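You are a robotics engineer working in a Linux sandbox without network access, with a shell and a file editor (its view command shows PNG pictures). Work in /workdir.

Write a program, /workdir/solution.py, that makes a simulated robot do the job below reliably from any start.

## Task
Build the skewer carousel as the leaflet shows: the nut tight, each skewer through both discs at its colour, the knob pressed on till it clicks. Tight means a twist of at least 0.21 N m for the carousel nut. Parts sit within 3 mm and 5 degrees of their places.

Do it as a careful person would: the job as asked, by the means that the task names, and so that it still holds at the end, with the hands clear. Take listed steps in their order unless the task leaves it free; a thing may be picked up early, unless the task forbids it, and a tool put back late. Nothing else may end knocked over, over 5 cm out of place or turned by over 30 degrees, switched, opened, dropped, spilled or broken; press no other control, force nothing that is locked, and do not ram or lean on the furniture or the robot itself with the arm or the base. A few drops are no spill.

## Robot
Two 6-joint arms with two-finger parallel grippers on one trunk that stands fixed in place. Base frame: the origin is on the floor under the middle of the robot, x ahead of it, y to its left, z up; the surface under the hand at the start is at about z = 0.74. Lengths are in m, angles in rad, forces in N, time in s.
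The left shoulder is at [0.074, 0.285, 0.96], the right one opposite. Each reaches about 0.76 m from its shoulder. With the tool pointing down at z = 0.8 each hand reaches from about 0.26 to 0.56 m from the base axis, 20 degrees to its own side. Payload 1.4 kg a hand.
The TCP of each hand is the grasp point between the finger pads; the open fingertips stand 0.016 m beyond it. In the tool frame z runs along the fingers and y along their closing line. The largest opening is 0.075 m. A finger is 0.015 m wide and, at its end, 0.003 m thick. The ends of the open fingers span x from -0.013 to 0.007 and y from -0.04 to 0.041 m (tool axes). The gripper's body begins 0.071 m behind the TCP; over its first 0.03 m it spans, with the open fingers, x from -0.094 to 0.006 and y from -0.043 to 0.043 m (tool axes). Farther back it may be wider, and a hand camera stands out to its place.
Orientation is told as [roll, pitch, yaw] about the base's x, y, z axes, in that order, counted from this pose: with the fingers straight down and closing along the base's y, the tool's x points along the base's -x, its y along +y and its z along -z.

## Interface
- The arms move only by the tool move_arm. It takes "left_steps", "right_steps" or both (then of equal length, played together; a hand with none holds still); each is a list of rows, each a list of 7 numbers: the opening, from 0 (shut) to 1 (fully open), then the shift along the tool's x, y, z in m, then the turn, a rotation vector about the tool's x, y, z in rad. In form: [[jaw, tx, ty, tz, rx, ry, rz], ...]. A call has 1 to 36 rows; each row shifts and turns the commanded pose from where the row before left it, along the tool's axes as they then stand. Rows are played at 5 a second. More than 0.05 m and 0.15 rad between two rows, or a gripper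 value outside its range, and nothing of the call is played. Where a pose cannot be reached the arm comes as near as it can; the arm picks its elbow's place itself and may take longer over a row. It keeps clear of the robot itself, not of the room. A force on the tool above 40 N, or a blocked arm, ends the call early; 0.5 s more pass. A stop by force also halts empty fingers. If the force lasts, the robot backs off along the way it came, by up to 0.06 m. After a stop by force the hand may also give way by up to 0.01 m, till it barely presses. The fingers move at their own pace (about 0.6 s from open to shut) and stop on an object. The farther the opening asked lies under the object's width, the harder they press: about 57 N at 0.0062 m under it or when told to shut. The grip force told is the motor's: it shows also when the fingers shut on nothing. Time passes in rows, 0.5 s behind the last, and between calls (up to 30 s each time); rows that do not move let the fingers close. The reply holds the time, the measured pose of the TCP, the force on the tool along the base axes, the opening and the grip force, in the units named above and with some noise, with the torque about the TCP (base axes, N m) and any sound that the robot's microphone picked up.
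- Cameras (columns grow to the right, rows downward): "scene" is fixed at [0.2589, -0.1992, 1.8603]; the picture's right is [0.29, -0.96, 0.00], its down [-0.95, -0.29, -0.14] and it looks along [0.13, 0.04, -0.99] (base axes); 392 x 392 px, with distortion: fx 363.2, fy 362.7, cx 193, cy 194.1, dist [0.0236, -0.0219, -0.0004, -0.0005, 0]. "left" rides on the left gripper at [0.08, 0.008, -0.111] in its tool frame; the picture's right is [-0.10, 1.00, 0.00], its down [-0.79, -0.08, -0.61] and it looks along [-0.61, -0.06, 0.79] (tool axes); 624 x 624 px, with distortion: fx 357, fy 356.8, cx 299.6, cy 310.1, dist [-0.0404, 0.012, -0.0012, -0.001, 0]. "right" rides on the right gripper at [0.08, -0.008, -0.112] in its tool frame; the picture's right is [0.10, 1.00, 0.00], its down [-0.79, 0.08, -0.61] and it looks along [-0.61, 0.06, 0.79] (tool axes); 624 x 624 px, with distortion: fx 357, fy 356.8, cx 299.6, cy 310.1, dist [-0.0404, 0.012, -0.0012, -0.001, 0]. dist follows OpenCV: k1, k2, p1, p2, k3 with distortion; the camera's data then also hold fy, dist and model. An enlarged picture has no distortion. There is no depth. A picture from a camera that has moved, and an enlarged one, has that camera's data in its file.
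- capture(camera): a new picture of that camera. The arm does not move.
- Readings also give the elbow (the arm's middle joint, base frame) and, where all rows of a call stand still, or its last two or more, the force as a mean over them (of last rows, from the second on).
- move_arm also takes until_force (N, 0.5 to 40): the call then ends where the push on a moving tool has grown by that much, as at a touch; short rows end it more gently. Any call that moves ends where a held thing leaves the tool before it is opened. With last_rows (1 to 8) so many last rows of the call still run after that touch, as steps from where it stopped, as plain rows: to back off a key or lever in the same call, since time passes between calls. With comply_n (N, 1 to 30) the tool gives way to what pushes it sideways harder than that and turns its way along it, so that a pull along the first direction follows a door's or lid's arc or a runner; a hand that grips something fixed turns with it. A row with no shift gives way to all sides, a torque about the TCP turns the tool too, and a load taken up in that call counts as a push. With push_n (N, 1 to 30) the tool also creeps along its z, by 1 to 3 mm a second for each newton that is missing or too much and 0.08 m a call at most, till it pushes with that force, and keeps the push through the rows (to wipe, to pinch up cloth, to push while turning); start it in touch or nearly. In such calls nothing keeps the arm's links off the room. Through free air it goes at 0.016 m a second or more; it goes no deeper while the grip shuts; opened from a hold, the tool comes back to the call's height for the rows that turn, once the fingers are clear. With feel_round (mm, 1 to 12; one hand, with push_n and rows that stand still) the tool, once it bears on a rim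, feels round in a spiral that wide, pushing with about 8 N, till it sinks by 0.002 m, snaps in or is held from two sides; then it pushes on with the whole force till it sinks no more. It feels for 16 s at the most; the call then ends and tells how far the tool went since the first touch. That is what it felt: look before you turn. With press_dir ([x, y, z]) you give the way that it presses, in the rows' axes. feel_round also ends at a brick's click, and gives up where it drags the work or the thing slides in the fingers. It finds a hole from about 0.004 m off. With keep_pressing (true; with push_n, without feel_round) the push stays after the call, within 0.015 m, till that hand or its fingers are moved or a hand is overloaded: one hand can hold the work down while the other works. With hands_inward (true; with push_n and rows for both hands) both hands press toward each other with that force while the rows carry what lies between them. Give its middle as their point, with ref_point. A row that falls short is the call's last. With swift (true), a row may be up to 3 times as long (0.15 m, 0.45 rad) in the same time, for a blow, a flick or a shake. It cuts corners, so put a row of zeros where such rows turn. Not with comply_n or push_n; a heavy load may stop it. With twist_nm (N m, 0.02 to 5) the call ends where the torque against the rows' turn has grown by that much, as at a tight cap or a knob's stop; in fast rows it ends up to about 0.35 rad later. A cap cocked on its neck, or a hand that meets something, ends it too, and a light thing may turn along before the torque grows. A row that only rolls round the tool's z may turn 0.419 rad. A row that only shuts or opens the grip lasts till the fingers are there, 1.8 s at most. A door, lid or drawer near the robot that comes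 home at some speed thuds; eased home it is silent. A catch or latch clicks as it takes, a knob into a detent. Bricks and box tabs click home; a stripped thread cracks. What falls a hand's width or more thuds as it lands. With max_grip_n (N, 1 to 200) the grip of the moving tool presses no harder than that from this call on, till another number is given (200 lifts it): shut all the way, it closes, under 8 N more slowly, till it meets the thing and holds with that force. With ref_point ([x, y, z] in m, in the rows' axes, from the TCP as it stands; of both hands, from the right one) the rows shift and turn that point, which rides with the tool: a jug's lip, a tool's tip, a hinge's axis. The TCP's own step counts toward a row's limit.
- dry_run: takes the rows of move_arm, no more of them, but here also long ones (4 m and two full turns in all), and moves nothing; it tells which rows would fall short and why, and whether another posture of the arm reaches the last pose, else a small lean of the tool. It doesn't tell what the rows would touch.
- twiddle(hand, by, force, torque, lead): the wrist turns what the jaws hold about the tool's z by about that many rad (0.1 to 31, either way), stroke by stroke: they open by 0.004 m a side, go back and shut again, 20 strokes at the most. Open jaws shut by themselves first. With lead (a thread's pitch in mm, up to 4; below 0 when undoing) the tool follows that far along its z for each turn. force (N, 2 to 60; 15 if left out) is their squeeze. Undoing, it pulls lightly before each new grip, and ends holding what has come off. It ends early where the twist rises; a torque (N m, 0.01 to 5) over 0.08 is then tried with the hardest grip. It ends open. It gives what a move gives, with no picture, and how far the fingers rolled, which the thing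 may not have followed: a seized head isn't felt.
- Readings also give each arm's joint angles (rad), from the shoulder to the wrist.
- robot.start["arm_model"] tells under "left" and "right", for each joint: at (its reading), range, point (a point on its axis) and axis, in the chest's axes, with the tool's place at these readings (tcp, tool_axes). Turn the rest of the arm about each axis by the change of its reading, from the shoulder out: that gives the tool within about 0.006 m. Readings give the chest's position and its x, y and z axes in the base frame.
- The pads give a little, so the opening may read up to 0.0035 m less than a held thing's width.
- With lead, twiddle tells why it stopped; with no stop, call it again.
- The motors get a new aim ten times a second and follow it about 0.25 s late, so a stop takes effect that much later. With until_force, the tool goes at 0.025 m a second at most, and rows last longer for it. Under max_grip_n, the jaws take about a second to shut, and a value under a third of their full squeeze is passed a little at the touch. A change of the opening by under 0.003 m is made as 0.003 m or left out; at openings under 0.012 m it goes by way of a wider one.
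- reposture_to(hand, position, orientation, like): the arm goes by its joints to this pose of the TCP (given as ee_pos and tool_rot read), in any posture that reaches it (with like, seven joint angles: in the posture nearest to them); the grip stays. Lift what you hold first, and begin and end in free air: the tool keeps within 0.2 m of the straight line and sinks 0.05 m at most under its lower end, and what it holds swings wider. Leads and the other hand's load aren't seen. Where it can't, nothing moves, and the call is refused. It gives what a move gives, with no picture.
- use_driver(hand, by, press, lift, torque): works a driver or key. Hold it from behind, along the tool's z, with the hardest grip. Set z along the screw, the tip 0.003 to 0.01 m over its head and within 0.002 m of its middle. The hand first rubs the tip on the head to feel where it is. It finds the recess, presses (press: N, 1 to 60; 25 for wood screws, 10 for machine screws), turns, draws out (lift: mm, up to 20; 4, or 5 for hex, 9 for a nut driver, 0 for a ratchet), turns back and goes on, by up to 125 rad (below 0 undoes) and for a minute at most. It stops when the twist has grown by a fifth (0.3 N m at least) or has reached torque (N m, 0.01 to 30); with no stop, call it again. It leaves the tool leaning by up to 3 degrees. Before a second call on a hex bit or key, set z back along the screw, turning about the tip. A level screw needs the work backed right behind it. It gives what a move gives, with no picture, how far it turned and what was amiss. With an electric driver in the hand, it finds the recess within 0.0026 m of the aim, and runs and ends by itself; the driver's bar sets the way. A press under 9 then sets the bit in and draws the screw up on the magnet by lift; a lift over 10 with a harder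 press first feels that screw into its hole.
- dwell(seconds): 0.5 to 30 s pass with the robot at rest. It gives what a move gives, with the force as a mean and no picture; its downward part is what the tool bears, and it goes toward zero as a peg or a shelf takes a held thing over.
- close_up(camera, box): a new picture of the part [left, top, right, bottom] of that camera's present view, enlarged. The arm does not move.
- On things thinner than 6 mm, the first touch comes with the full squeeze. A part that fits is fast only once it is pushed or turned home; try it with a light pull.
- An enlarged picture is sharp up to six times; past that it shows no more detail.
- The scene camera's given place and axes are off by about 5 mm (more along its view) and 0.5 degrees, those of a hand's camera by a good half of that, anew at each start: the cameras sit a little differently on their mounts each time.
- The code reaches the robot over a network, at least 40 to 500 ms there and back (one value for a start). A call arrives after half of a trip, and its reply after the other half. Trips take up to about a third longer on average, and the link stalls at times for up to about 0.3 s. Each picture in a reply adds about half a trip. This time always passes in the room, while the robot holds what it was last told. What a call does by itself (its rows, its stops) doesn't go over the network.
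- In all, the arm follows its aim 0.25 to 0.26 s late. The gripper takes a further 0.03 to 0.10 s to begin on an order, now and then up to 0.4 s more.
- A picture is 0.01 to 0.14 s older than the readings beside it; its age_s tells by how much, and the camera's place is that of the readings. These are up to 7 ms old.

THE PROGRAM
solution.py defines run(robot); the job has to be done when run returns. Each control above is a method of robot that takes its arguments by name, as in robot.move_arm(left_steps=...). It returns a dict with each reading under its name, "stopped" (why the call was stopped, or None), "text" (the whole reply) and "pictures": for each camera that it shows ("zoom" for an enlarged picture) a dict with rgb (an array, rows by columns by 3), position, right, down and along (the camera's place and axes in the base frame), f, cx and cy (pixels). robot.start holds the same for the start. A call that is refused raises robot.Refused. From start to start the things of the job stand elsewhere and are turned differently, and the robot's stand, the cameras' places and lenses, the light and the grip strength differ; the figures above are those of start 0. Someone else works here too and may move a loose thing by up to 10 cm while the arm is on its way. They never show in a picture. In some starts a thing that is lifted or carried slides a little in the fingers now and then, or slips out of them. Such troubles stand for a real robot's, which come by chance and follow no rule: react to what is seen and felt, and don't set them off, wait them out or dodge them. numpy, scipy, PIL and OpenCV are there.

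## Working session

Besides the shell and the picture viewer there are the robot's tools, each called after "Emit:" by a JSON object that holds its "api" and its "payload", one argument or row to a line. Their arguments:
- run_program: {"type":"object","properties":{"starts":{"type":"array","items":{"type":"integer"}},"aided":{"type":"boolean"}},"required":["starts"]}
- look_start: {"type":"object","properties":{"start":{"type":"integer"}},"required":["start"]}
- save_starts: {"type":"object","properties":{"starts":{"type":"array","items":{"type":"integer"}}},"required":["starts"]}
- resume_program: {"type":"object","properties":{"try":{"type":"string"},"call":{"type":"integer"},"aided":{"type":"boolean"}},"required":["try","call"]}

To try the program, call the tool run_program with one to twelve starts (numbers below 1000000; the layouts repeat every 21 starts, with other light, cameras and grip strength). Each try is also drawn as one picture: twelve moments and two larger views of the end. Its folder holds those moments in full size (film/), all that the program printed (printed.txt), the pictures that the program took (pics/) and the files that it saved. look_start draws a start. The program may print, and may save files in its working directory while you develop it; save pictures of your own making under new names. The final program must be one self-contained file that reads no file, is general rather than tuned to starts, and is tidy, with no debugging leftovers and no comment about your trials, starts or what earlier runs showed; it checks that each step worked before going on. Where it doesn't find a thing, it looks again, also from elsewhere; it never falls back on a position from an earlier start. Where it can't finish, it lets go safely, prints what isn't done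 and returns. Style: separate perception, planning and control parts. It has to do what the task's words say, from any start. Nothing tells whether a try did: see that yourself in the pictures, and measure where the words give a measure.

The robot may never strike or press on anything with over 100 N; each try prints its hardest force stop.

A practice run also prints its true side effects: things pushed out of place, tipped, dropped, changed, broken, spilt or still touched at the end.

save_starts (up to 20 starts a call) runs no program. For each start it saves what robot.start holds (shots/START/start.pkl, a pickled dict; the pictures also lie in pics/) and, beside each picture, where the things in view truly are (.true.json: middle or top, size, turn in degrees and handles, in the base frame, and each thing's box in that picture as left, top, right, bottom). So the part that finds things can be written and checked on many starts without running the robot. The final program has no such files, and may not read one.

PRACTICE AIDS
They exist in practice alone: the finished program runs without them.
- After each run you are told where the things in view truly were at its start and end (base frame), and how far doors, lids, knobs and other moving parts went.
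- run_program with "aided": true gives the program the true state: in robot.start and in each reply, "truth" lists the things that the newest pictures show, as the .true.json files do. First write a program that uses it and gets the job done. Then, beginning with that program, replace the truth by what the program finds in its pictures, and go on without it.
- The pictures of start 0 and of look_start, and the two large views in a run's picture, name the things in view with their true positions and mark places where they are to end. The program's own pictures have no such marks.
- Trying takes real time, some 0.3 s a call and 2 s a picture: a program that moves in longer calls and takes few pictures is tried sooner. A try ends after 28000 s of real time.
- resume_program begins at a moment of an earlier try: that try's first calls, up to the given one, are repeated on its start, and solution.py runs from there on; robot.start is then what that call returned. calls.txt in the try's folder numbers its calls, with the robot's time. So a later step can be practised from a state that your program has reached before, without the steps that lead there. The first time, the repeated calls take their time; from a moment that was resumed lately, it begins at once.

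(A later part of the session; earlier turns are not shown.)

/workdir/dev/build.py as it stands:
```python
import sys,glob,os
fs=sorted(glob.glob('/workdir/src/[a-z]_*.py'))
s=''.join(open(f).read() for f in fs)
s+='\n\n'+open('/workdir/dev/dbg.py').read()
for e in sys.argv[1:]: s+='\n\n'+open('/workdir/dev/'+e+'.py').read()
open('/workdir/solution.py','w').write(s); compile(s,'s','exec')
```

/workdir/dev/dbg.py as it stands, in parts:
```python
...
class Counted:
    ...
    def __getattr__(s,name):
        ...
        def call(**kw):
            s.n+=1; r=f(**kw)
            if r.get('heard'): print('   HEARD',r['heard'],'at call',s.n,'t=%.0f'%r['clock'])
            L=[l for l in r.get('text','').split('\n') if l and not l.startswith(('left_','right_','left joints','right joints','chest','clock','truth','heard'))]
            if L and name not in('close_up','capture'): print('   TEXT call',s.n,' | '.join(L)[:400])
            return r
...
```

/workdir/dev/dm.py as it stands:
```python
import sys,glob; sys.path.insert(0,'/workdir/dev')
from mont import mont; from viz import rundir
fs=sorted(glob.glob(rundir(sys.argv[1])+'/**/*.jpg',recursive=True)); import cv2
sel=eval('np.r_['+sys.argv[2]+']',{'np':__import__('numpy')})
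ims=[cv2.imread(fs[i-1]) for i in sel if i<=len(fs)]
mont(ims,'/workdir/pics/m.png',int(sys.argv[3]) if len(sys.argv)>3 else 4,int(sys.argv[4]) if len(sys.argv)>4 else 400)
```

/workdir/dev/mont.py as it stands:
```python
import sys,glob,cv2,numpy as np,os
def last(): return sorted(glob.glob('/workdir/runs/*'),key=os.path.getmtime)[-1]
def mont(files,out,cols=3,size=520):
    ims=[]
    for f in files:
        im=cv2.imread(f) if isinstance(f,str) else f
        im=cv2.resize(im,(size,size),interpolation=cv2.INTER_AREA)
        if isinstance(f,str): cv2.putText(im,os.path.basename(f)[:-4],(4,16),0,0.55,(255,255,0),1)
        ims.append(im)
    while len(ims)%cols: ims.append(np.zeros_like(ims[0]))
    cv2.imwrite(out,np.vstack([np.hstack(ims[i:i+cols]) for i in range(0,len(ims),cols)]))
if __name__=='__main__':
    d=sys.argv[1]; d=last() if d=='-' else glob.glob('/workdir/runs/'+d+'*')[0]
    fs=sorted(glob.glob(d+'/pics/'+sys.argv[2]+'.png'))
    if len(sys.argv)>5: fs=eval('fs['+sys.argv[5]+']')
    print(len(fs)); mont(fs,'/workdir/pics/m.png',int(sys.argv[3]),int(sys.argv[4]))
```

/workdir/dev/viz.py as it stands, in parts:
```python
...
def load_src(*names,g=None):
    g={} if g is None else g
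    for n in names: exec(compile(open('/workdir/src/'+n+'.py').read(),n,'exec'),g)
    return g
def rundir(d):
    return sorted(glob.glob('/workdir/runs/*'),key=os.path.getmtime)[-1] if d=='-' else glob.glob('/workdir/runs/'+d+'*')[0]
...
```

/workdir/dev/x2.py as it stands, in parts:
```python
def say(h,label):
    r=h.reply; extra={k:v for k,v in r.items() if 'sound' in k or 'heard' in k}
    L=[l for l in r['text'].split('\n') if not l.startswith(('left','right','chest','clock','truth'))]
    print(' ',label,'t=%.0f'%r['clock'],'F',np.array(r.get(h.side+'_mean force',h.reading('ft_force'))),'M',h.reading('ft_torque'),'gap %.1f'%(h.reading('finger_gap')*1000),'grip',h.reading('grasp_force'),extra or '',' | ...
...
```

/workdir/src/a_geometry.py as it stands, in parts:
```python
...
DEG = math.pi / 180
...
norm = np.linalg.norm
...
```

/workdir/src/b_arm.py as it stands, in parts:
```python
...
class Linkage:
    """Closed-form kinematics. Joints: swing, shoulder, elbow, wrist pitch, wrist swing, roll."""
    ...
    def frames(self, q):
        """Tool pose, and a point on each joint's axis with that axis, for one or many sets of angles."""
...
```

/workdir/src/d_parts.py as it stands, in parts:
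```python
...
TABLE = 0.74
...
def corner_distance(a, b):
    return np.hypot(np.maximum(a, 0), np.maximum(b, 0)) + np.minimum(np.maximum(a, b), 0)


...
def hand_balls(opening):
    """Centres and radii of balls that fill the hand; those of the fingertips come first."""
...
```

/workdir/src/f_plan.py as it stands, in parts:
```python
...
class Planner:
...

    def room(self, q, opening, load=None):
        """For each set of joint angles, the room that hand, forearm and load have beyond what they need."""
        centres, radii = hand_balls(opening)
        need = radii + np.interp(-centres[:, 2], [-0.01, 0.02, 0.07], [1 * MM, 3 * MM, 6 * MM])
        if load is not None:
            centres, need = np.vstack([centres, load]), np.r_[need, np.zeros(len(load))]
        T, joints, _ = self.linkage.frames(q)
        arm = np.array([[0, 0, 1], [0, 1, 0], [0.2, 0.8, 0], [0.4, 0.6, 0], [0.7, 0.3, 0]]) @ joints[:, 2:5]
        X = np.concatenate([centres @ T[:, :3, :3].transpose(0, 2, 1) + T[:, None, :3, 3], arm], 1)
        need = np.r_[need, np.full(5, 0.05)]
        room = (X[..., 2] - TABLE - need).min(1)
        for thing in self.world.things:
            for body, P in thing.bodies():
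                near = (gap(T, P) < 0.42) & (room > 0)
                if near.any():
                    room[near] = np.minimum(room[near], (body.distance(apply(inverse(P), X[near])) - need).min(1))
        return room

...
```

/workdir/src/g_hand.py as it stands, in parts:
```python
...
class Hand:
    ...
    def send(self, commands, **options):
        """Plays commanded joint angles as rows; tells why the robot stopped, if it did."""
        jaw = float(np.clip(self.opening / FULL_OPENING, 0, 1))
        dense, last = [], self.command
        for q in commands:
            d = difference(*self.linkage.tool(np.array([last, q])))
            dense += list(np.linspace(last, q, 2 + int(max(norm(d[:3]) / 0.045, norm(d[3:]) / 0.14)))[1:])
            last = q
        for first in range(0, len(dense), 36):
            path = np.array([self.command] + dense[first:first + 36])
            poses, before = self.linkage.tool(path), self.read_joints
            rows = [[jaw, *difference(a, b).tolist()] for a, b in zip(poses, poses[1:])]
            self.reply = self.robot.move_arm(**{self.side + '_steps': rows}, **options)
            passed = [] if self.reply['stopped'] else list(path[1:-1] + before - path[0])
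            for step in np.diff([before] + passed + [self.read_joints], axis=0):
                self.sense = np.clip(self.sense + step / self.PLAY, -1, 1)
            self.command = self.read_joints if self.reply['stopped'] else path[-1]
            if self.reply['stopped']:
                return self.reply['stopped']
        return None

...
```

View /workdir/start0/pics/000_scene.png

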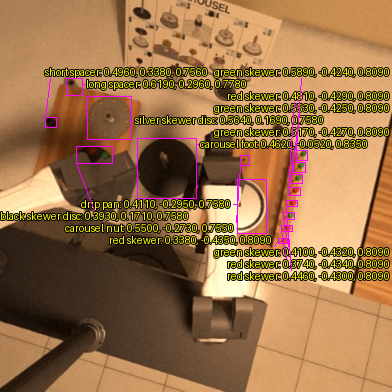

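```bash
cd /workdir; ls runs; ls runs/016_start3 runs/017_start3; cat dev/viz.py dev/dry.py dev/quick.py; cat runs/016_start3/printed.txt | cut -c1-220 | tail -60
```

```text
002_start1
003_start15
004_start15
005_start15
006_start15
007_start4
008_start3
008_start9
010_start15
011_start3
012_start0
013_start3
014_start3
015_start3
016_start3
017_start3
018_start3
019_start3
runs/016_start3:
calls.txt
dbg
film
film.png
pics
printed.txt
solution.py

runs/017_start3:
calls.txt
cp_boot.pkl
dbg
film
film.png
fits.pkl
pics
printed.txt
solution.py
import json,glob,cv2,numpy as np,os
def load_src(*names,g=None):
    g={} if g is None else g
    for n in names: exec(compile(open('/workdir/src/'+n+'.py').read(),n,'exec'),g)
    return g
def rundir(d):
    return sorted(glob.glob('/workdir/runs/*'),key=os.path.getmtime)[-1] if d=='-' else glob.glob('/workdir/runs/'+d+'*')[0]
def picdata(run,n):
    f=glob.glob(rundir(run)+'/pics/%03d_*.png'%n)[0]
    d=json.load(open(f[:-4]+'.json')); d['rgb']=cv2.imread(f)[:,:,::-1].copy(); return d
def draw(im,pix,col=(0,255,0),k=1):
    for p in pix: cv2.circle(im,(int(p[0]*16*k+8*(k-1)),int(p[1]*16*k+8*(k-1))),18,col,-1,cv2.LINE_AA,4)
    return im
def bright(rgb): return (255*(rgb[:,:,::-1]/255.)**0.7).astype(np.uint8).copy()
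from viz import *; import pickle,re,collections
load_src('a_geometry','b_arm','c_fit','d_parts',g=globals())
np.set_printoptions(precision=0,suppress=True,linewidth=200)
D=pickle.load(open(rundir('019')+'/dry.pkl','rb')); k=Linkage(pickle.load(open('/workdir/shots/3/start.pkl','rb')),'right')
bad=np.array(['every row' not in t for _,_,t in D]); T=np.array([d[0] for d in D]); Q=np.array([d[1] for d in D])
cam=T[:,:3,:3]@[.088,-.009,-.121]+T[:,:3,3]; _,J,_=k.frames(Q)
for i in sorted(np.where(bad)[0],key=lambda i:cam[i,0]): print('cam',cam[i]*1000,'wr',J[i,4]*1000,'kn',J[i,3]*1000,'q',Q[i]/DEG,re.search(r'short by ([\d.]+) m and ([\d.]+)',D[i][2]).groups())
im=np.full((500,1400,3),255,np.uint8)
for o,P in ((0,cam),(700,J[:,4])):
    for p,b in zip(P,bad): cv2.circle(im,(int(o+150-p[1]*800+50),int(450-p[0]*1000)),3,(0,0,255) if b else (0,160,0),-1)
    for x in (0,.1,.2,.3): cv2.line(im,(o,int(450-x*1000)),(o+690,int(450-x*1000)),(200,200,200))
    for y in (.1,0,-.1,-.2,-.3): cv2.line(im,(int(o+200-y*800),0),(int(o+200-y*800),500),(200,200,200) if y else (0,0,0))
cv2.imwrite('/workdir/pics/m.png',im)
import sys,pickle; sys.path.insert(0,'/workdir/dev')
from viz import *
load_src('a_geometry','b_arm','c_fit','d_parts',g=globals())
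np.set_printoptions(precision=1,suppress=True,linewidth=200)
def read_pose(r,h): return pose(Rotation.from_euler('xyz',r[h+'_tool_rot']).as_matrix()@FINGERS_DOWN,r[h+'_ee_pos'])
class A:
    def __init__(s,robot,h):
        s.robot=robot; s.h=h; s.k=Linkage(robot.start,h); s.last=robot.start; s.cmd=s.T; s.jaw=robot.start[h+'_finger_gap']/0.075 if robot.start[h+'_grasp_force']<1 else 0; s.jaw=min(s.jaw,1)
    T=property(lambda s:read_pose(s.last,s.h)); q=property(lambda s:s.k.joints(s.T)); F=property(lambda s:np.array(s.last.get(s.h+'_mean force',s.last[s.h+'_ft_force'])))
    def play(s,P,**kw):
        for i in range(0,len(P),36):
            rows=[]
            for B in P[i:i+36]: rows.append([float(s.jaw),*map(float,difference(s.cmd,B))]); s.cmd=B
            s.last=s.robot.move_arm(**{s.h+'_steps':rows},**kw)
            if s.last['stopped']: print('STOPPED',s.last['stopped']); break
        return s.last
    def line(s,G,step=0.03,rot=0.1,still=0,**kw):
        d=difference(s.cmd,G); n=max(1,int(np.ceil(max(norm(d[:3])/step,norm(d[3:])/rot))))
        return s.play([blend(s.cmd,G,k/n) for k in range(1,n+1)]+[G]*still,**kw)
    def joint(s,G,still=0):
        q0=s.k.joints(s.cmd); q1=s.k.joints(G); assert s.k.margin(q1)>0,q1
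        n=1
        while True:
            P=s.k.tool(np.linspace(q0,q1,n+1)); D=np.array([difference(a,b) for a,b in zip(P,P[1:])])
            if norm(D[:,:3],axis=1).max()<.035 and norm(D[:,3:],axis=1).max()<.12: break
            n+=1
        return s.play(list(P[1:])+[P[-1]]*still)
  down t=197 F [ 0.4 -0.4  1.6] M [-0.02, 0.09, -0.02] gap 41.7 grip 0.0  left joints allow a turn about the tool's z of: [1.745, -2.269]
  at [ 1.7 -0.   1.  -2.4  2.1 -3.7]
  shut t=200 F [1.9 0.4 0.1] M [0.05, 0.06, 0.02] gap 26.7 grip 54.1  left joints allow a turn about the tool's z of: [1.745, -2.269]
  lifted t=201 F [ 1.8  1.2 -1.8] M [-0.03, -0.02, -0.01] gap 26.7 grip 53.8  left joints allow a turn about the tool's z of: [1.745, -2.269]
  [39 t=201 l] load long spacer score 0.93 tilt 0.7 err [ 7.3 -7.1 -2.1] yaw -0.7 true tilt 0 sd [0.1 0.1 0.  0.1 0.1 1.2]
  hold change [ 0.7  0.3  0.1 -3.8 -3.8  4.1]
  [40 t=208 l] load long spacer score 0.90 tilt 0.6 err [ 2.1 -5.2  0.2] yaw -1.0 true tilt 1 sd [0.1 0.1 0.  0.1 0.1 1.2]
  hold change [ 0.  -0.  -0.1  1.4 -1.2  1.2]
  [41 t=208 l] look foot score 0.72 tilt 1.0 err [ 1.7 -5.2  1.6] yaw -2.1 true tilt 0 sd [0.5 0.8 1.1 0.1 0.1 1.2]
  local [ 0.3  1.1  0.8  5.7 -4.6  0.8]
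  at [-0.6  0.2 -0.3  2.5 -2.  -2.4]
  lowest 64 seat 64
  lowered t=216 F [-2.3  1.9 -3. ] M [-0.01, -0.01, 0.04] gap 26.7 grip 54.2  left joints allow a turn about the tool's z of: [2.269, -1.92] | stopped in row 14 (left hand): the force on the tool changed by as much as wa
  at [ -1.2  -1.  138.   -1.5   5.1   2.4]
  [42 t=216 l] load long spacer score 0.86 tilt 0.8 err [ 1.9 -5.4 -0.3] yaw -0.8 true tilt 1 sd [0.1 0.1 0.  0.1 0.1 1.2]
  opened t=219 F [ 1.7 -1.3 -0.9] M [0.0, 0.05, 0.0] gap 41.7 grip 0.1  left joints allow a turn about the tool's z of: [2.269, -1.92]
  away t=221 F [ 2.4 -1.7 -0.3] M [-0.02, -0.01, -0.02] gap 41.7 grip 0.1  left joints allow a turn about the tool's z of: [2.269, -1.745]
  [43 t=221 l] look foot score 0.58 tilt 0.6 err [ 0.8 -5.6  1.9] yaw -1.6 true tilt 0 sd [0.3 0.4 0.4 0.1 0.1 1.4]
plan black disc lean 38 rise 0.0 cost 0.31 0.0s q [-12.9  14.4 154.2 -25.4  -5.5  -7.4] [-41.8  22.3  83.5  38.7  12.6  17. ]
  [44 t=225 l] look black disc score 0.88 tilt 0.5 err [ 4.  -3.9 -2.3] yaw -1.0 true tilt 0 sd [0.1 0.1 0.1 0.1 0.1 0.1]
  [45 t=227 l] look black disc score 0.87 tilt 0.3 err [ 5.  -4.5 -1.5] yaw -1.0 true tilt 0 sd [0.1 0.1 0.1 0.1 0.1 0.1]
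  down t=230 F [ 0.1 -0.8  3.3] M [0.03, 0.08, -0.02] gap 45.6 grip 0.1  left joints allow a turn about the tool's z of: [2.094, -2.269]
  at [-0.5 -0.3 -0.1 -0.6  4.  -3.4]
  shut t=232 F [-0.8  0.   0.7] M [0.01, -0.02, -0.04] gap 30.9 grip 53.8  left joints allow a turn about the tool's z of: [2.094, -2.269]
  lifted t=233 F [-0.1 -0.5 -4.3] M [0.0, -0.09, -0.02] gap 30.9 grip 54.2  left joints allow a turn about the tool's z of: [2.094, -2.269]
  [46 t=233 l] load black disc score 0.86 tilt 1.0 err [ 5.8 -4.8 -1.8] yaw -1.1 true tilt 1 sd [0.1 0.1 0.  0.  0.1 0.1]
  hold change [-0.5 -0.   0.1  0.3  1.3  0.5]
  [47 t=241 l] load black disc score 0.85 tilt 1.2 err [ 1.8 -6.4  0.2] yaw -1.2 true tilt 1 sd [0.1 0.1 0.  0.  0.1 0.1]
  hold change [-0.   0.  -0.1 -0.7 -0.5 -0. ]
  [48 t=241 l] look foot score 0.65 tilt 0.3 err [ 2.2 -6.3  3.4] yaw -2.4 true tilt 0 sd [0.3 0.6 0.6 0.1 0.1 2.5]
  local [ 0.9  1.1  1.6  1.1 -2.6  0.3]
  at [-1.4  0.2 -0.5 -1.1 -1.7 -1.2]
  lowest 124 seat 124
  lowered t=251 F [ 0.5  0.4 -0.7] M [0.06, 0.05, 0.02] gap 30.9 grip 54.7  left joints allow a turn about the tool's z of: [2.443, -1.745]
  at [  0.5  -0.8 126.5   4.1   1.1   3.1]
  [49 t=251 l] load black disc score 0.82 tilt 0.2 err [ 1.7 -5.6 -2.9] yaw -0.7 true tilt 0 sd [0.1 0.1 0.  0.  0.1 0.1]
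  opened t=253 F [ 0.  -0.9 -1. ] M [0.01, 0.02, 0.01] gap 45.9 grip 0.1  left joints allow a turn about the tool's z of: [2.443, -1.745]
  away t=255 F [ 2.7 -2.5  0.4] M [-0.06, -0.01, -0.03] gap 45.9 grip 0.0  left joints allow a turn about the tool's z of: [2.443, -1.745]
  [50 t=255 l] look foot score 0.67 tilt 0.5 err [ 0.8 -5.5  1.7] yaw 0.5 true tilt 0 sd [0.1 0.2 0.1 0.1 0.  2.7]
plan brass collar lean 38 rise 0.0 cost 0.05 0.0s q [ 19.7  17.9 149.8 -24.7  -6.5  -8.6] [-38.8  21.   86.6  35.2   0.4   0.6]
  [51 t=261 l] look brass collar score 0.82 tilt 0.6 err [ 7.  -2.8 -2.8] yaw -0.9 true tilt 0 sd [0.1 0.1 0.1 0.1 0.1 0.6]
  [52 t=263 l] look brass collar score 0.86 tilt 0.5 err [ 7.9 -3.3 -1.9] yaw -1.0 true tilt 0 sd [0.1 0.1 0.1 0.1 0.1 0.6]
  down t=267 F [0.5 0.8 1.1] M [-0.03, 0.03, -0.02] gap 49.8 grip 0.1  left joints allow a turn about the tool's z of: [1.92, -2.269]
  at [-0.1 -0.1  0.2  0.3 -3.   1.9]
  shut t=270 F [-0.6  0.1  0.5] M [-0.02, -0.05, -0.02] gap 35.0 grip 54.3  left joints allow a turn about the tool's z of: [1.92, -2.269]
  lifted t=272 F [-0.1 -0.5 -3.8] M [-0.01, -0.03, 0.03] gap 35.0 grip 54.2  left joints allow a turn about the tool's z of: [1.92, -2.269]
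  [53 t=272 l] load brass collar score 0.89 tilt 0.7 err [ 7.2 -2.8 -1.9] yaw -1.0 true tilt 0 sd [0.1 0.1 0.  0.1 0.1 0.5]
  hold change [-0.3  0.1  0.2 -0.4 -1.4 -0.4]
  [54 t=280 l] load brass collar score 0.89 tilt 0.8 err [ 2.3 -6.3 -0.8] yaw -0.6 true tilt 1 sd [0.1 0.1 0.  0.1 0.1 0.5]
  hold change [ 0.1  0.1 -0.1 -0.2  1.4 -0.1]
  [55 t=280 l] look foot score 0.71 tilt 0.3 err [ 1.8 -6.6  2.4] yaw -0.5 true tilt 0 sd [0.4 0.4 0.2 0.1 0.1 2.3]
  local [ 1.1  0.8  1.4  1.1 -2.8 -0.1]
  at [-0.4  0.1  0.  -2.4  0.5  0.5]
  lowest 144 seat 144
  lowered t=288 F [-0.1 -0.1  0.6] M [0.06, 0.0, -0.03] gap 35.0 grip 54.1  left joints allow a turn about the tool's z of: [2.094, -2.094]
  at [ -0.3  -0.3 144.8   1.5  -1.3   1.5]
  [56 t=288 l] load brass collar score 0.81 tilt 0.1 err [ 1.1 -5.6 -2.3] yaw -1.0 true tilt 0 sd [0.1 0.1 0.  0.1 0.1 0.6]
  opened t=291 F [ 0.  -0.1  0.2] M [-0.03, 0.04, 0.02] gap 50.0 grip 0.1  left joints allow a turn about the tool's z of: [2.094, -2.094]
  away t=293 F [ 3.8 -1.3  0.9] M [-0.03, -0.02, -0.04] gap 50.0 grip 0.0  left joints allow a turn about the tool's z of: [2.094, -2.094]
  [57 t=293 l] look foot score 0.71 tilt 0.3 err [ 1.1 -5.9  1.3] yaw -1.0 true tilt 0 sd [0.2 0.2 0.1 0.1 0.1 8. ]
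```

```bash
cd /workdir/dev; cat > dry2.py <<'E'
from viz import *; import pickle,re
load_src('a_geometry','b_arm','c_fit','d_parts',g=globals())
np.set_printoptions(precision=0,suppress=True,linewidth=200)
D=pickle.load(open(rundir('019')+'/dry.pkl','rb')); k=Linkage(pickle.load(open('/workdir/shots/3/start.pkl','rb')),'right')
print(k.base)
bad=np.array(['every row' not in t for _,_,t in D]); T=np.array([d[0] for d in D]); Q=np.array([d[1] for d in D])
c,r=hand_balls(0.05); X=c@T[:,:3,:3].transpose(0,2,1)+T[:,None,:3,3]
_,J,_=k.frames(Q)
def cd(a,b): return corner_distance(a,b)
plat=(cd(X[...,0]-0.13,X[...,2]-0.85)-r).min(1)
col=(cd(norm(X[...,:2]-k.base[:2],axis=-1)-0.06,X[...,2]-1.0)-r).min(1)
trunk=(norm(X[...,:2],axis=-1)-0.05-r).min(1)
for i in np.where(bad)[0]: print('plat %4.0f col %4.0f trunk %4.0f'%(plat[i]*1000,col[i]*1000,trunk[i]*1000),'wr',J[i,4]*1000,'q',Q[i]/DEG,D[i][2][-90:].replace('\n',' '))
print(np.sort(plat[~bad])[:20]*1000); print(np.sort(col[~bad])[:20]*1000); print(np.sort(trunk[~bad])[:20]*1000)
E
python3 dry2.py | cut -c1-210
```

```text
[ 0. -0.  1.]
plat   14 col  -23 trunk  293 wr [ 183. -386.  959.] q [-35. -12. 164.  15.   6.  22.] se from here; it does with the tool turned by [0.052, 0.262, 0.0] rad about the base axes)
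plat  -16 col  326 trunk   99 wr [159. 112. 989.] q [ 76.  33. 104.   2. -48. -40.] from here; it does with the tool turned by [-0.14, 0.157, -0.157] rad about the base axes)
plat  -25 col   28 trunk  114 wr [ 102. -183.  980.] q [ 70. -22. 163.  39. -59. -89.] rom here; it does with the tool turned by [-0.052, 0.419, -0.314] rad about the base axes)
plat   51 col  -14 trunk  269 wr [ 132. -319. 1058.] q [-15. -74. 164.  30. -42. -21.] rom here; it does with the tool turned by [-0.052, 0.087, -0.244] rad about the base axes)
plat   21 col  209 trunk   63 wr [178.   9. 993.] q [ 69.  22. 115.  42.   2.  65.]  from here; it does with the tool turned by [0.017, 0.524, 0.017] rad about the base axes)
plat   -3 col  -15 trunk  194 wr [ 202. -221.  959.] q [ 29. -11. 164.   3.  -5. -12.] from here; it does with the tool turned by [-0.209, 0.122, -0.07] rad about the base axes)
plat   32 col  173 trunk  105 wr [203.  17. 979.] q [ 66.  28. 110.  45.  -3.  39.] from here; it does with the tool turned by [-0.14, 0.506, -0.035] rad about the base axes)
plat   15 col   26 trunk  278 wr [ 228. -343.  955.] q [-14.  -7. 167. -20. -10. -12.] rom here; it does with the tool turned by [-0.035, 0.227, -0.122] rad about the base axes)
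plat  -14 col  248 trunk   68 wr [184.  28. 979.] q [ 69.  23. 120.  12. -45. -55.] from here; it does with the tool turned by [-0.122, 0.175, -0.14] rad about the base axes)
plat    4 col  115 trunk  112 wr [ 261. -129.  940.] q [ 40.  17. 139.  16.  -9. -45.] rom here; it does with the tool turned by [-0.157, 0.209, -0.035] rad about the base axes)
plat   16 col  123 trunk   98 wr [181. -88. 969.] q [ 60.   5. 154. -32.  13.  10.] 's body; short by 0.028 m and 0.087 rad; no clear posture reaches the last pose from here)
plat   30 col  -45 trunk  222 wr [ 185. -262. 1034.] q [ 17. -34. 154.  47.   4.  18.]  from here; it does with the tool turned by [0.087, 0.506, 0.087] rad about the base axes)
plat  106 col  -16 trunk  205 wr [ 174. -247. 1097.] q [ 25. -48. 148.  37. -10. -11.] rom here; it does with the tool turned by [-0.157, 0.157, -0.122] rad about the base axes)
plat   76 col  -44 trunk  152 wr [ 126. -218. 1086.] q [ 51. -53. 151.  44. -10. -12.] om here; it does with the tool turned by [-0.332, -0.227, -0.332] rad about the base axes)
plat    8 col   28 trunk  232 wr [ 230. -226.  958.] q [ 24.  -6. 164. -15.   3.   4.] e from here; it does with the tool turned by [-0.122, 0.227, 0.0] rad about the base axes)
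plat  -74 col  175 trunk   12 wr [116. -35. 926.] q [ 78.  20. 142.  -5. -50. -61.] 's body; short by 0.123 m and 0.105 rad; no clear posture reaches the last pose from here)
plat   54 col   -5 trunk  156 wr [ 109. -212. 1057.] q [ 61. -58. 160.  32. -36. -29.] rom here; it does with the tool turned by [-0.14, -0.035, -0.209] rad about the base axes)
plat   41 col  183 trunk  121 wr [ 269. -125.  901.] q [ 40.  26. 142. -11.  64.  65.] 's body; short by 0.011 m and 0.052 rad; no clear posture reaches the last pose from here)
plat  -11 col  273 trunk   80 wr [200.  78. 965.] q [ 70.  33. 109.   4. -27. -34.] e from here; it does with the tool turned by [-0.122, 0.227, 0.0] rad about the base axes)
plat   25 col   67 trunk  145 wr [ 218. -260.  977.] q [ 14.  -9. 155.  36.  66.  92.] from here; it does with the tool turned by [-0.035, 0.105, 0.244] rad about the base axes)
plat    8 col   75 trunk  341 wr [ 188. -483.  957.] q [-55.   8. 145.  25.  -3. -45.] from here; it does with the tool turned by [0.209, 0.157, -0.017] rad about the base axes)
plat   15 col  292 trunk  105 wr [174.  64. 956.] q [ 73.  30. 117.  -5. -60. -48.] e from here; it does with the tool turned by [0.017, -0.262, 0.0] rad about the base axes)
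plat   82 col  -38 trunk  205 wr [ 173. -255. 1062.] q [ 22. -46. 154.  39.  -8. -12.] om here; it does with the tool turned by [-0.436, -0.052, -0.297] rad about the base axes)
plat    3 col  206 trunk   85 wr [203.  15. 975.] q [ 66.  21. 126.  -9. -15. -16.] rom here; it does with the tool turned by [-0.227, 0.035, -0.122] rad about the base axes)
plat   18 col  212 trunk   99 wr [189. -19. 991.] q [ 65.  12. 137. -18. -44. -31.] rom here; it does with the tool turned by [-0.122, 0.157, -0.157] rad about the base axes)
plat  -44 col   62 trunk   82 wr [  90. -137.  953.] q [ 79.  -9. 166.  -5. -42. -51.] 's body; short by 0.094 m and 0.105 rad; no clear posture reaches the last pose from here)
plat   -6 col   90 trunk  135 wr [ 212. -108.  968.] q [ 52.   5. 150. -10. -10. -14.] from here; it does with the tool turned by [-0.227, 0.07, -0.105] rad about the base axes)
plat   -8 col  213 trunk   73 wr [165.  -1. 988.] q [ 71.  14. 137. -28. -27. -17.] rom here; it does with the tool turned by [-0.192, 0.087, -0.157] rad about the base axes)
plat  -26 col  173 trunk   62 wr [162. -51. 901.] q [ 68.  26. 144. -13. -51. -60.] 's body; short by 0.127 m and 0.122 rad; no clear posture reaches the last pose from here)
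plat  -25 col  106 trunk  105 wr [194. -50. 935.] q [ 62.  19. 139.  -3.  -5. -11.] e from here; it does with the tool turned by [-0.401, 0.332, 0.0] rad about the base axes)
plat  -35 col  101 trunk  405 wr [ 125. -476.  883.] q [-70.  24. 162. -26.  65.  67.] 's body; short by 0.126 m and 0.244 rad; another posture of the arm reaches the last pose)
plat   23 col   39 trunk  145 wr [ 200. -172.  960.] q [ 42.  -4. 159.   1.  15.  30.] from here; it does with the tool turned by [-0.279, 0.401, 0.175] rad about the base axes)
plat  120 col  -16 trunk  249 wr [ 227. -324. 1087.] q [ -8. -29. 141.  47.  -2.  -5.] rom here; it does with the tool turned by [-0.244, 0.052, -0.087] rad about the base axes)
plat   24 col  172 trunk  101 wr [214. -54. 952.] q [ 58.  20. 129.  28.   5.  64.] from here; it does with the tool turned by [-0.279, 0.436, 0.052] rad about the base axes)
plat    3 col   18 trunk  166 wr [ 197. -188.  972.] q [ 39. -12. 162.  -1.  11.  18.] from here; it does with the tool turned by [-0.087, 0.227, 0.105] rad about the base axes)
plat   -9 col  -31 trunk  208 wr [ 202. -240.  947.] q [ 23.  -8. 166.   2.  -3.  -8.] se from here; it does with the tool turned by [-0.07, 0.262, 0.0] rad about the base axes)
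plat  -33 col  102 trunk   69 wr [ 178. -122.  939.] q [ 57.   8. 153.   4. -26. -58.] se from here; it does with the tool turned by [0.052, 0.524, 0.0] rad about the base axes)
plat  -16 col   15 trunk  276 wr [ 149. -366.  978.] q [-37. -31. 167.  33.  45.  75.] e from here; it does with the tool turned by [-0.349, 0.384, 0.0] rad about the base axes)
plat   78 col   -7 trunk  282 wr [ 185. -342. 1072.] q [-19. -47. 154.  28.   9.   9.] se from here; it does with the tool turned by [0.035, 0.262, 0.0] rad about the base axes)
plat   31 col  -42 trunk  198 wr [ 162. -240. 1010.] q [ 31. -43. 166.  25.  -7. -11.] rom here; it does with the tool turned by [-0.401, 0.262, -0.209] rad about the base axes)
[ 2.  9. 10. 11. 11. 11. 12. 14. 19. 22. 23. 23. 24. 27. 29. 29. 32. 33. 33. 33.]
[-6. -6. -1.  2.  4.  6.  8.  9. 10. 12. 13. 14. 17. 17. 18. 19. 21. 22. 24. 26.]
[19. 20. 21. 30. 32. 33. 41. 45. 46. 57. 63. 70. 72. 74. 77. 78. 83. 85. 89. 91.]
```

```bash
cd /workdir; python3 - <<'E'
import re
p='src/f_plan.py'; s=open(p).read()
s=s.replace('''        room = (X[..., 2] - TABLE - need).min(1)
''','''        room = np.minimum((X[..., 2] - TABLE - need).min(1), (self.from_robot(X[:, :-5]) - need[:-5]).min(1))
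''')
s=s.replace('''    def room(self, q''','''    def from_robot(self, X):
        """Distance of points from the robot's stand, its mast and the bases of both arms."""
        stand = corner_distance(X[..., 0] - 0.145, X[..., 2] - 0.865)
        base = np.hypot(X[..., 0] - self.linkage.base[0], np.abs(X[..., 1]) - abs(self.linkage.base[1]))
        return np.min([stand, norm(X[..., :2], axis=-1) - 0.1, corner_distance(base - 0.065, X[..., 2] - 1.0)], 0)

    def room(self, q''')
open(p,'w').write(s)
p='src/g_hand.py'; s=open(p).read()
s=s.replace('''            passed = [] if self.reply['stopped'] else''','''            stopped = self.reply['stopped'] or ('out of reach' if 'hand out of reach' in self.reply['text'] else None)
            passed = [] if stopped else''')
s=s.replace('''            self.command = self.read_joints if self.reply['stopped'] else path[-1]
            if self.reply['stopped']:
                return self.reply['stopped']
''','''            self.command = self.read_joints if stopped else path[-1]
            if stopped:
                return stopped
''')
open(p,'w').write(s)
p='dev/dbg.py'; s=open(p).read()
s=s.replace("'left joints','right joints'","'left joints','right joints','stopped in row'")
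open(p,'w').write(s)
E
sed -i "s/'chest','clock','truth'))\]/'chest','clock','truth')) and 'joints allow' not in l]/" dev/x2.py
python3 dev/build.py x1 x2; grep -n "out of reach" runs/01[78]*/printed.txt | cut -c1-300 | head -3
```

```text
runs/018_start3/printed.txt:14:   TEXT call 52 right hand out of reach, approached as far as the arm can: row 1 (row 1: the arm would meet the robot's body; short by 0.006 m and 0.0 rad)
```

Emit:
{"api": "run_program", "payload": {
  "starts": [3],
  "aided": true
}}

```text
start 3: the program ran to its end; ended at 334 s after 192 calls; force stops 0; side effects: none; picture: runs/020_start3/film.png
truly, at the start (base frame, m): carousel foot middle [0.435, 0.004, 0.835], turned -85.0 degrees; drip pan middle [0.436, -0.227, 0.758], turned 117.0 degrees; short spacer middle [0.473, 0.334, 0.756], turned 177.0 degrees; silver skewer disc middle [0.543, 0.226, 0.758], turned -87.0 degrees; long spacer middle [0.597, 0.381, 0.778], turned 112.0 degrees; black skewer disc middle [0.352, 0.225, 0.758], turned -177.0 degrees; brass collar middle [0.372, 0.398, 0.755], turned -39.0 degrees; red skewer middle [0.344, -0.364, 0.809], turned -93.0 degrees; green skewer middle [0.416, -0.367, 0.809], turned -93.0 degrees; red skewer middle [0.38, -0.365, 0.809], turned -93.0 degrees; green skewer middle [0.524, -0.373, 0.809], turned -93.0 degrees; red skewer middle [0.452, -0.369, 0.809], turned -93.0 degrees; green skewer middle [0.56, -0.375, 0.809], turned -93.0 degrees; red skewer middle [0.488, -0.371, 0.809], turned -93.0 degrees; green skewer middle [0.596, -0.377, 0.809], turned -93.0 degrees; carousel nut middle [0.622, -0.215, 0.755], turned -1.0 degrees
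truly, at the end (base frame, m): carousel foot middle [0.37, -0.013, 0.835], turned -85.0 degrees; drip pan middle [0.371, -0.013, 0.762], turned -175.0 degrees; short spacer middle [0.37, -0.013, 0.78], turned 95.0 degrees; silver skewer disc middle [0.37, -0.013, 0.798], turned -85.0 degrees; long spacer middle [0.37, -0.013, 0.838], turned 95.0 degrees; black skewer disc middle [0.37, -0.013, 0.878], turned -175.0 degrees; brass collar middle [0.37, -0.013, 0.895], turned -84.0 degrees; red skewer middle [0.344, -0.364, 0.809], turned -93.0 degrees; green skewer middle [0.416, -0.367, 0.809], turned -93.0 degrees; red skewer middle [0.38, -0.365, 0.809], turned -93.0 degrees; green skewer middle [0.524, -0.373, 0.809], turned -93.0 degrees; red skewer middle [0.452, -0.369, 0.809], turned -93.0 degrees; green skewer middle [0.56, -0.375, 0.809], turned -93.0 degrees; red skewer middle [0.488, -0.371, 0.809], turned -93.0 degrees; green skewer middle [0.596, -0.377, 0.809], turned -93.0 degrees; carousel nut middle [0.622, -0.215, 0.755], turned -1.0 degrees
 [ 0.   0.4  0.  -0.2  0.   0.6]
  at [ 0.5  0.5  0.3 -2.2 -1.1 -4.1]
  lowest 128 seat 128
  lowered t=288 F [-2.8  2.4 -0.2] M [-0.02, -0.04, 0.0] gap 31.1 grip 54.3  stopped in row 11 (left hand): the force on the tool changed by as much as was asked; the commanded pose now lies on the row's line, as far along as the tool got
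  at [ -0.3   0.1 154.3   0.7  -3.5   3.3]
  [51 t=288 l] load black disc score 0.82 tilt 0.5 err [ 1.8 -4.2  0.3] yaw -1.0 true tilt 0 sd [0.1 0.1 0.  0.  0.1 0.1]
  opened t=291 F [-2.6  2.3 -0.5] M [-0.02, -0.05, 0.0] gap 46.1 grip 0.1  
  away t=293 F [ 1.7 -1.8  0.6] M [-0.03, -0.07, -0.04] gap 46.1 grip 0.0  
  [52 t=293 l] look foot score 0.55 tilt 0.6 err [ 2.1 -4.6 -0.1] yaw 2.6 true tilt 0 sd [0.2 0.2 0.2 0.1 0.1 2.6]
plan brass collar lean 38 rise 0.0 cost 0.06 0.0s q [ 19.7  17.9 149.8 -24.7  -6.5  -8.6] [-47.1  13.2  96.7  33.2   6.    8.2]
  [53 t=299 l] look brass collar score 0.84 tilt 0.5 err [ 6.6 -2.6 -2.1] yaw -1.1 true tilt 0 sd [0.1 0.1 0.1 0.1 0.1 0.6]
  [54 t=301 l] look brass collar score 0.86 tilt 0.6 err [ 6.7 -2.7 -1.4] yaw -1.0 true tilt 0 sd [0.1 0.1 0.1 0.1 0.1 0.6]
  down t=304 F [ 0.  -0.2  1.6] M [-0.04, 0.05, -0.01] gap 50.1 grip 0.1  
  at [-0.5 -0.2 -0.1  4.   1.4  0.5]
  shut t=305 F [-0.5  0.2  2.3] M [-0.08, 0.07, 0.03] gap 34.9 grip 53.1  
  lifted t=307 F [ 0.1  0.6 -3.9] M [0.0, -0.06, -0.04] gap 34.9 grip 54.5  
  [55 t=307 l] load brass collar score 0.89 tilt 0.8 err [ 6.7 -3.4 -0.7] yaw -0.9 true tilt 0 sd [0.1 0.1 0.  0.1 0.1 0.5]
  hold change [-0.1  0.3  0.3  0.5 -0.1  0.3]
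  [56 t=316 l] load brass collar score 0.89 tilt 0.5 err [ 1.4 -4.8  0.5] yaw -1.0 true tilt 1 sd [0.1 0.1 0.  0.1 0.1 0.5]
  hold change [ 0.   0.  -0.   0.2  0.4  0. ]
  [57 t=316 l] look foot score 0.64 tilt 1.9 err [ 0.8 -6.5  1.2] yaw 2.6 true tilt 0 sd [0.4 0.4 0.2 0.2 0.2 2.7]
  local [  2.   -1.6   0.8  -7.  -10.4  -1.1]
  at [ 0.1  0.   0.3 -3.2  1.4 -0.4]
  lowest 148 seat 148
  lowered t=323 F [-1.   0.7  1.1] M [0.04, 0.05, -0.01] gap 34.9 grip 54.3  
  at [ -0.2  -0.1 149.4   4.2  -9.6  -0.7]
  [58 t=323 l] load brass collar score 0.81 tilt 1.2 err [ 1.3 -4.3 -0.1] yaw -1.0 true tilt 1 sd [0.1 0.1 0.  0.1 0.1 0.6]
  opened t=326 F [ 0.2 -0.7  0.4] M [0.0, 0.01, 0.0] gap 49.8 grip 0.1  
  away t=328 F [ 1.8  0.6 -0.5] M [-0.06, -0.01, -0.06] gap 49.8 grip 0.1  
  [59 t=328 l] look foot score 0.78 tilt 0.1 err [ 1.3 -4.6 -0.5] yaw 0.1 true tilt 0 sd [0.2 0.2 0.1 0.1 0.1 8. ]
CHECKPOINT stacked call 192
```

```bash
cd /workdir; grep -E "plan|lowered|lowest|HEARD|look foot|^  at .* 1[0-9][0-9]\.|CHECK" runs/020_start3/printed.txt | cut -c1-150; python3 dev/dm.py 020 "19,24,31,38,45,52,57,59" 4 400
```

```text
  [1 t=12 l] look foot score 0.78 tilt 1.6 err [-1.   4.1 -3.7] yaw 1.8 true tilt 0 sd [0.1 0.1 0.2 0.1 0.1 1. ]
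  [2 t=15 l] look foot score 0.81 tilt 0.4 err [9.3 1.8 2.6] yaw 1.7 true tilt 0 sd [0.1 0.2 0.2 0.1 0.1 0.8]
  [3 t=19 l] look foot score 0.73 tilt 0.8 err [ 7.1  3.3 -2.7] yaw 0.4 true tilt 0 sd [0.2 0.1 0.2 0.1 0.1 0.8]
  [10 t=52 r] look foot score 0.77 tilt 2.0 err [-0.5  9.2  2.7] yaw -0.9 true tilt 0 sd [0.1 0.1 0.2 0.1 0.1 1.1]
  [11 t=56 r] look foot score 0.70 tilt 0.6 err [ 4.1 -6.5  0.5] yaw 0.2 true tilt 0 sd [0.2 0.1 0.2 0.1 0.1 0.9]
  [12 t=59 r] look foot score 0.78 tilt 0.4 err [ 1.4 -8.8  0.9] yaw -1.6 true tilt 0 sd [0.1 0.1 0.2 0.1 0.  0.7]
CHECKPOINT boot call 36
  [16 t=82 r] look foot score 0.85 tilt 0.5 err [ 1.9 -7.7  0.7] yaw -1.3 true tilt 0 sd [0.1 0.4 0.2 0.3 0.1 1.5]
  [17 t=101 r] look foot score 0.86 tilt 0.5 err [ 1.9 -3.7  1.3] yaw -1.0 true tilt 0 sd [0.1 0.4 0.2 0.2 0.1 1.5]
plan drip pan lean 50 rise 0.0 cost 0.31 0.0s q [ 15.1  26.8 147.7 -42.6 -14.3 -12. ] [ 35.3   1.  116.2  16.4  21.4  19.1]
  [22 t=124 r] look foot score 0.73 tilt 0.7 err [ 2.5 -5.3  1.6] yaw -0.5 true tilt 0 sd [1.5 0.8 1.3 0.2 0.2 1.3]
  lowest 65 seat 12
  lowered t=133 F [-4.  -2.  -1.6] M [0.0, -0.03, -0.04] gap 31.1 grip 53.9  
  [24 t=137 r] look foot score 0.75 tilt 0.1 err [ 2.1 -5.3 -0.6] yaw -0.5 true tilt 0 sd [0.1 0.1 0.1 0.  0.1 0.7]
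plan short spacer lean 50 rise 0.0 cost 0.10 0.0s q [  3.2  30.9 140.4 -41.1   4.4   3.7] [-37.5   8.3 108.5  19.2 -26.7 -25. ]
  [29 t=164 l] look foot score 0.61 tilt 0.8 err [ 0.4 -3.5  2.8] yaw -1.5 true tilt 0 sd [1.2 0.5 0.9 0.2 0.2 1.3]
  lowest 67 seat 32
  lowered t=176 F [-2.6  1.6  5.9] M [0.02, -0.15, 0.05] gap 28.4 grip 54.5  
  [31 t=181 l] look foot score 0.78 tilt 0.1 err [ 1.9 -5.2 -0.9] yaw -2.4 true tilt 0 sd [0.1 0.1 0.1 0.  0.1 0.7]
plan silver disc lean 50 rise 0.0 cost 0.31 0.0s q [ -4.5  40.1 117.  -24.3 -17.8 -16. ] [-51.1   5.8 111.3  15.5  18.2  16. ]
  [36 t=201 l] look foot score 0.77 tilt 0.3 err [ 1.3 -5.   0.7] yaw -2.1 true tilt 0 sd [0.8 1.3 1.2 0.2 0.1 1.3]
  lowest 63 seat 48
  lowered t=213 F [-1.8  1.6  0.9] M [-0.04, 0.0, 0.03] gap 30.9 grip 53.2  
  [38 t=218 l] look foot score 0.81 tilt 0.2 err [ 0.9 -5.2  0.5] yaw -1.3 true tilt 0 sd [0.1 0.1 0.1 0.1 0.1 0.8]
plan long spacer lean 38 rise 0.0 cost 0.11 0.0s q [ 11.   45.9  86.2  12.  -11.4 -15.3] [-49.2  13.9  86.7  44.1  13.6  18.4]
  [43 t=244 l] look foot score 0.77 tilt 0.1 err [ 1.7 -3.8  0.7] yaw -2.1 true tilt 0 sd [0.5 0.8 1.1 0.1 0.1 1.1]
  lowest 68 seat 68
  lowered t=255 F [-0.5  1.1  0. ] M [0.09, 0.03, 0.04] gap 26.7 grip 54.0  
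  [45 t=260 l] look foot score 0.75 tilt 0.1 err [ 1.3 -5.   0.1] yaw -1.4 true tilt 0 sd [0.1 0.1 0.1 0.1 0.1 1.2]
plan black disc lean 38 rise 0.0 cost 0.34 0.0s q [ -9.4  14.7 152.8 -22.1 -14.7 -20.2] [-48.1  13.3  95.7  34.6   9.3  12.5]
  [50 t=282 l] look foot score 0.65 tilt 0.1 err [ 2.1 -4.9 -0.3] yaw 0.8 true tilt 0 sd [0.4 0.4 0.5 0.1 0.1 2.4]
  lowest 128 seat 128
  lowered t=288 F [-2.8  2.4 -0.2] M [-0.02, -0.04, 0.0] gap 31.1 grip 54.3  stopped in row 11 (left hand): the force on the tool changed by as much a
  at [ -0.3   0.1 154.3   0.7  -3.5   3.3]
  [52 t=293 l] look foot score 0.55 tilt 0.6 err [ 2.1 -4.6 -0.1] yaw 2.6 true tilt 0 sd [0.2 0.2 0.2 0.1 0.1 2.6]
plan brass collar lean 38 rise 0.0 cost 0.06 0.0s q [ 19.7  17.9 149.8 -24.7  -6.5  -8.6] [-47.1  13.2  96.7  33.2   6.    8.2]
  [57 t=316 l] look foot score 0.64 tilt 1.9 err [ 0.8 -6.5  1.2] yaw 2.6 true tilt 0 sd [0.4 0.4 0.2 0.2 0.2 2.7]
  lowest 148 seat 148
  lowered t=323 F [-1.   0.7  1.1] M [0.04, 0.05, -0.01] gap 34.9 grip 54.3  
  at [ -0.2  -0.1 149.4   4.2  -9.6  -0.7]
  [59 t=328 l] look foot score 0.78 tilt 0.1 err [ 1.3 -4.6 -0.5] yaw 0.1 true tilt 0 sd [0.2 0.2 0.1 0.1 0.1 8. ]
CHECKPOINT stacked call 192
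```

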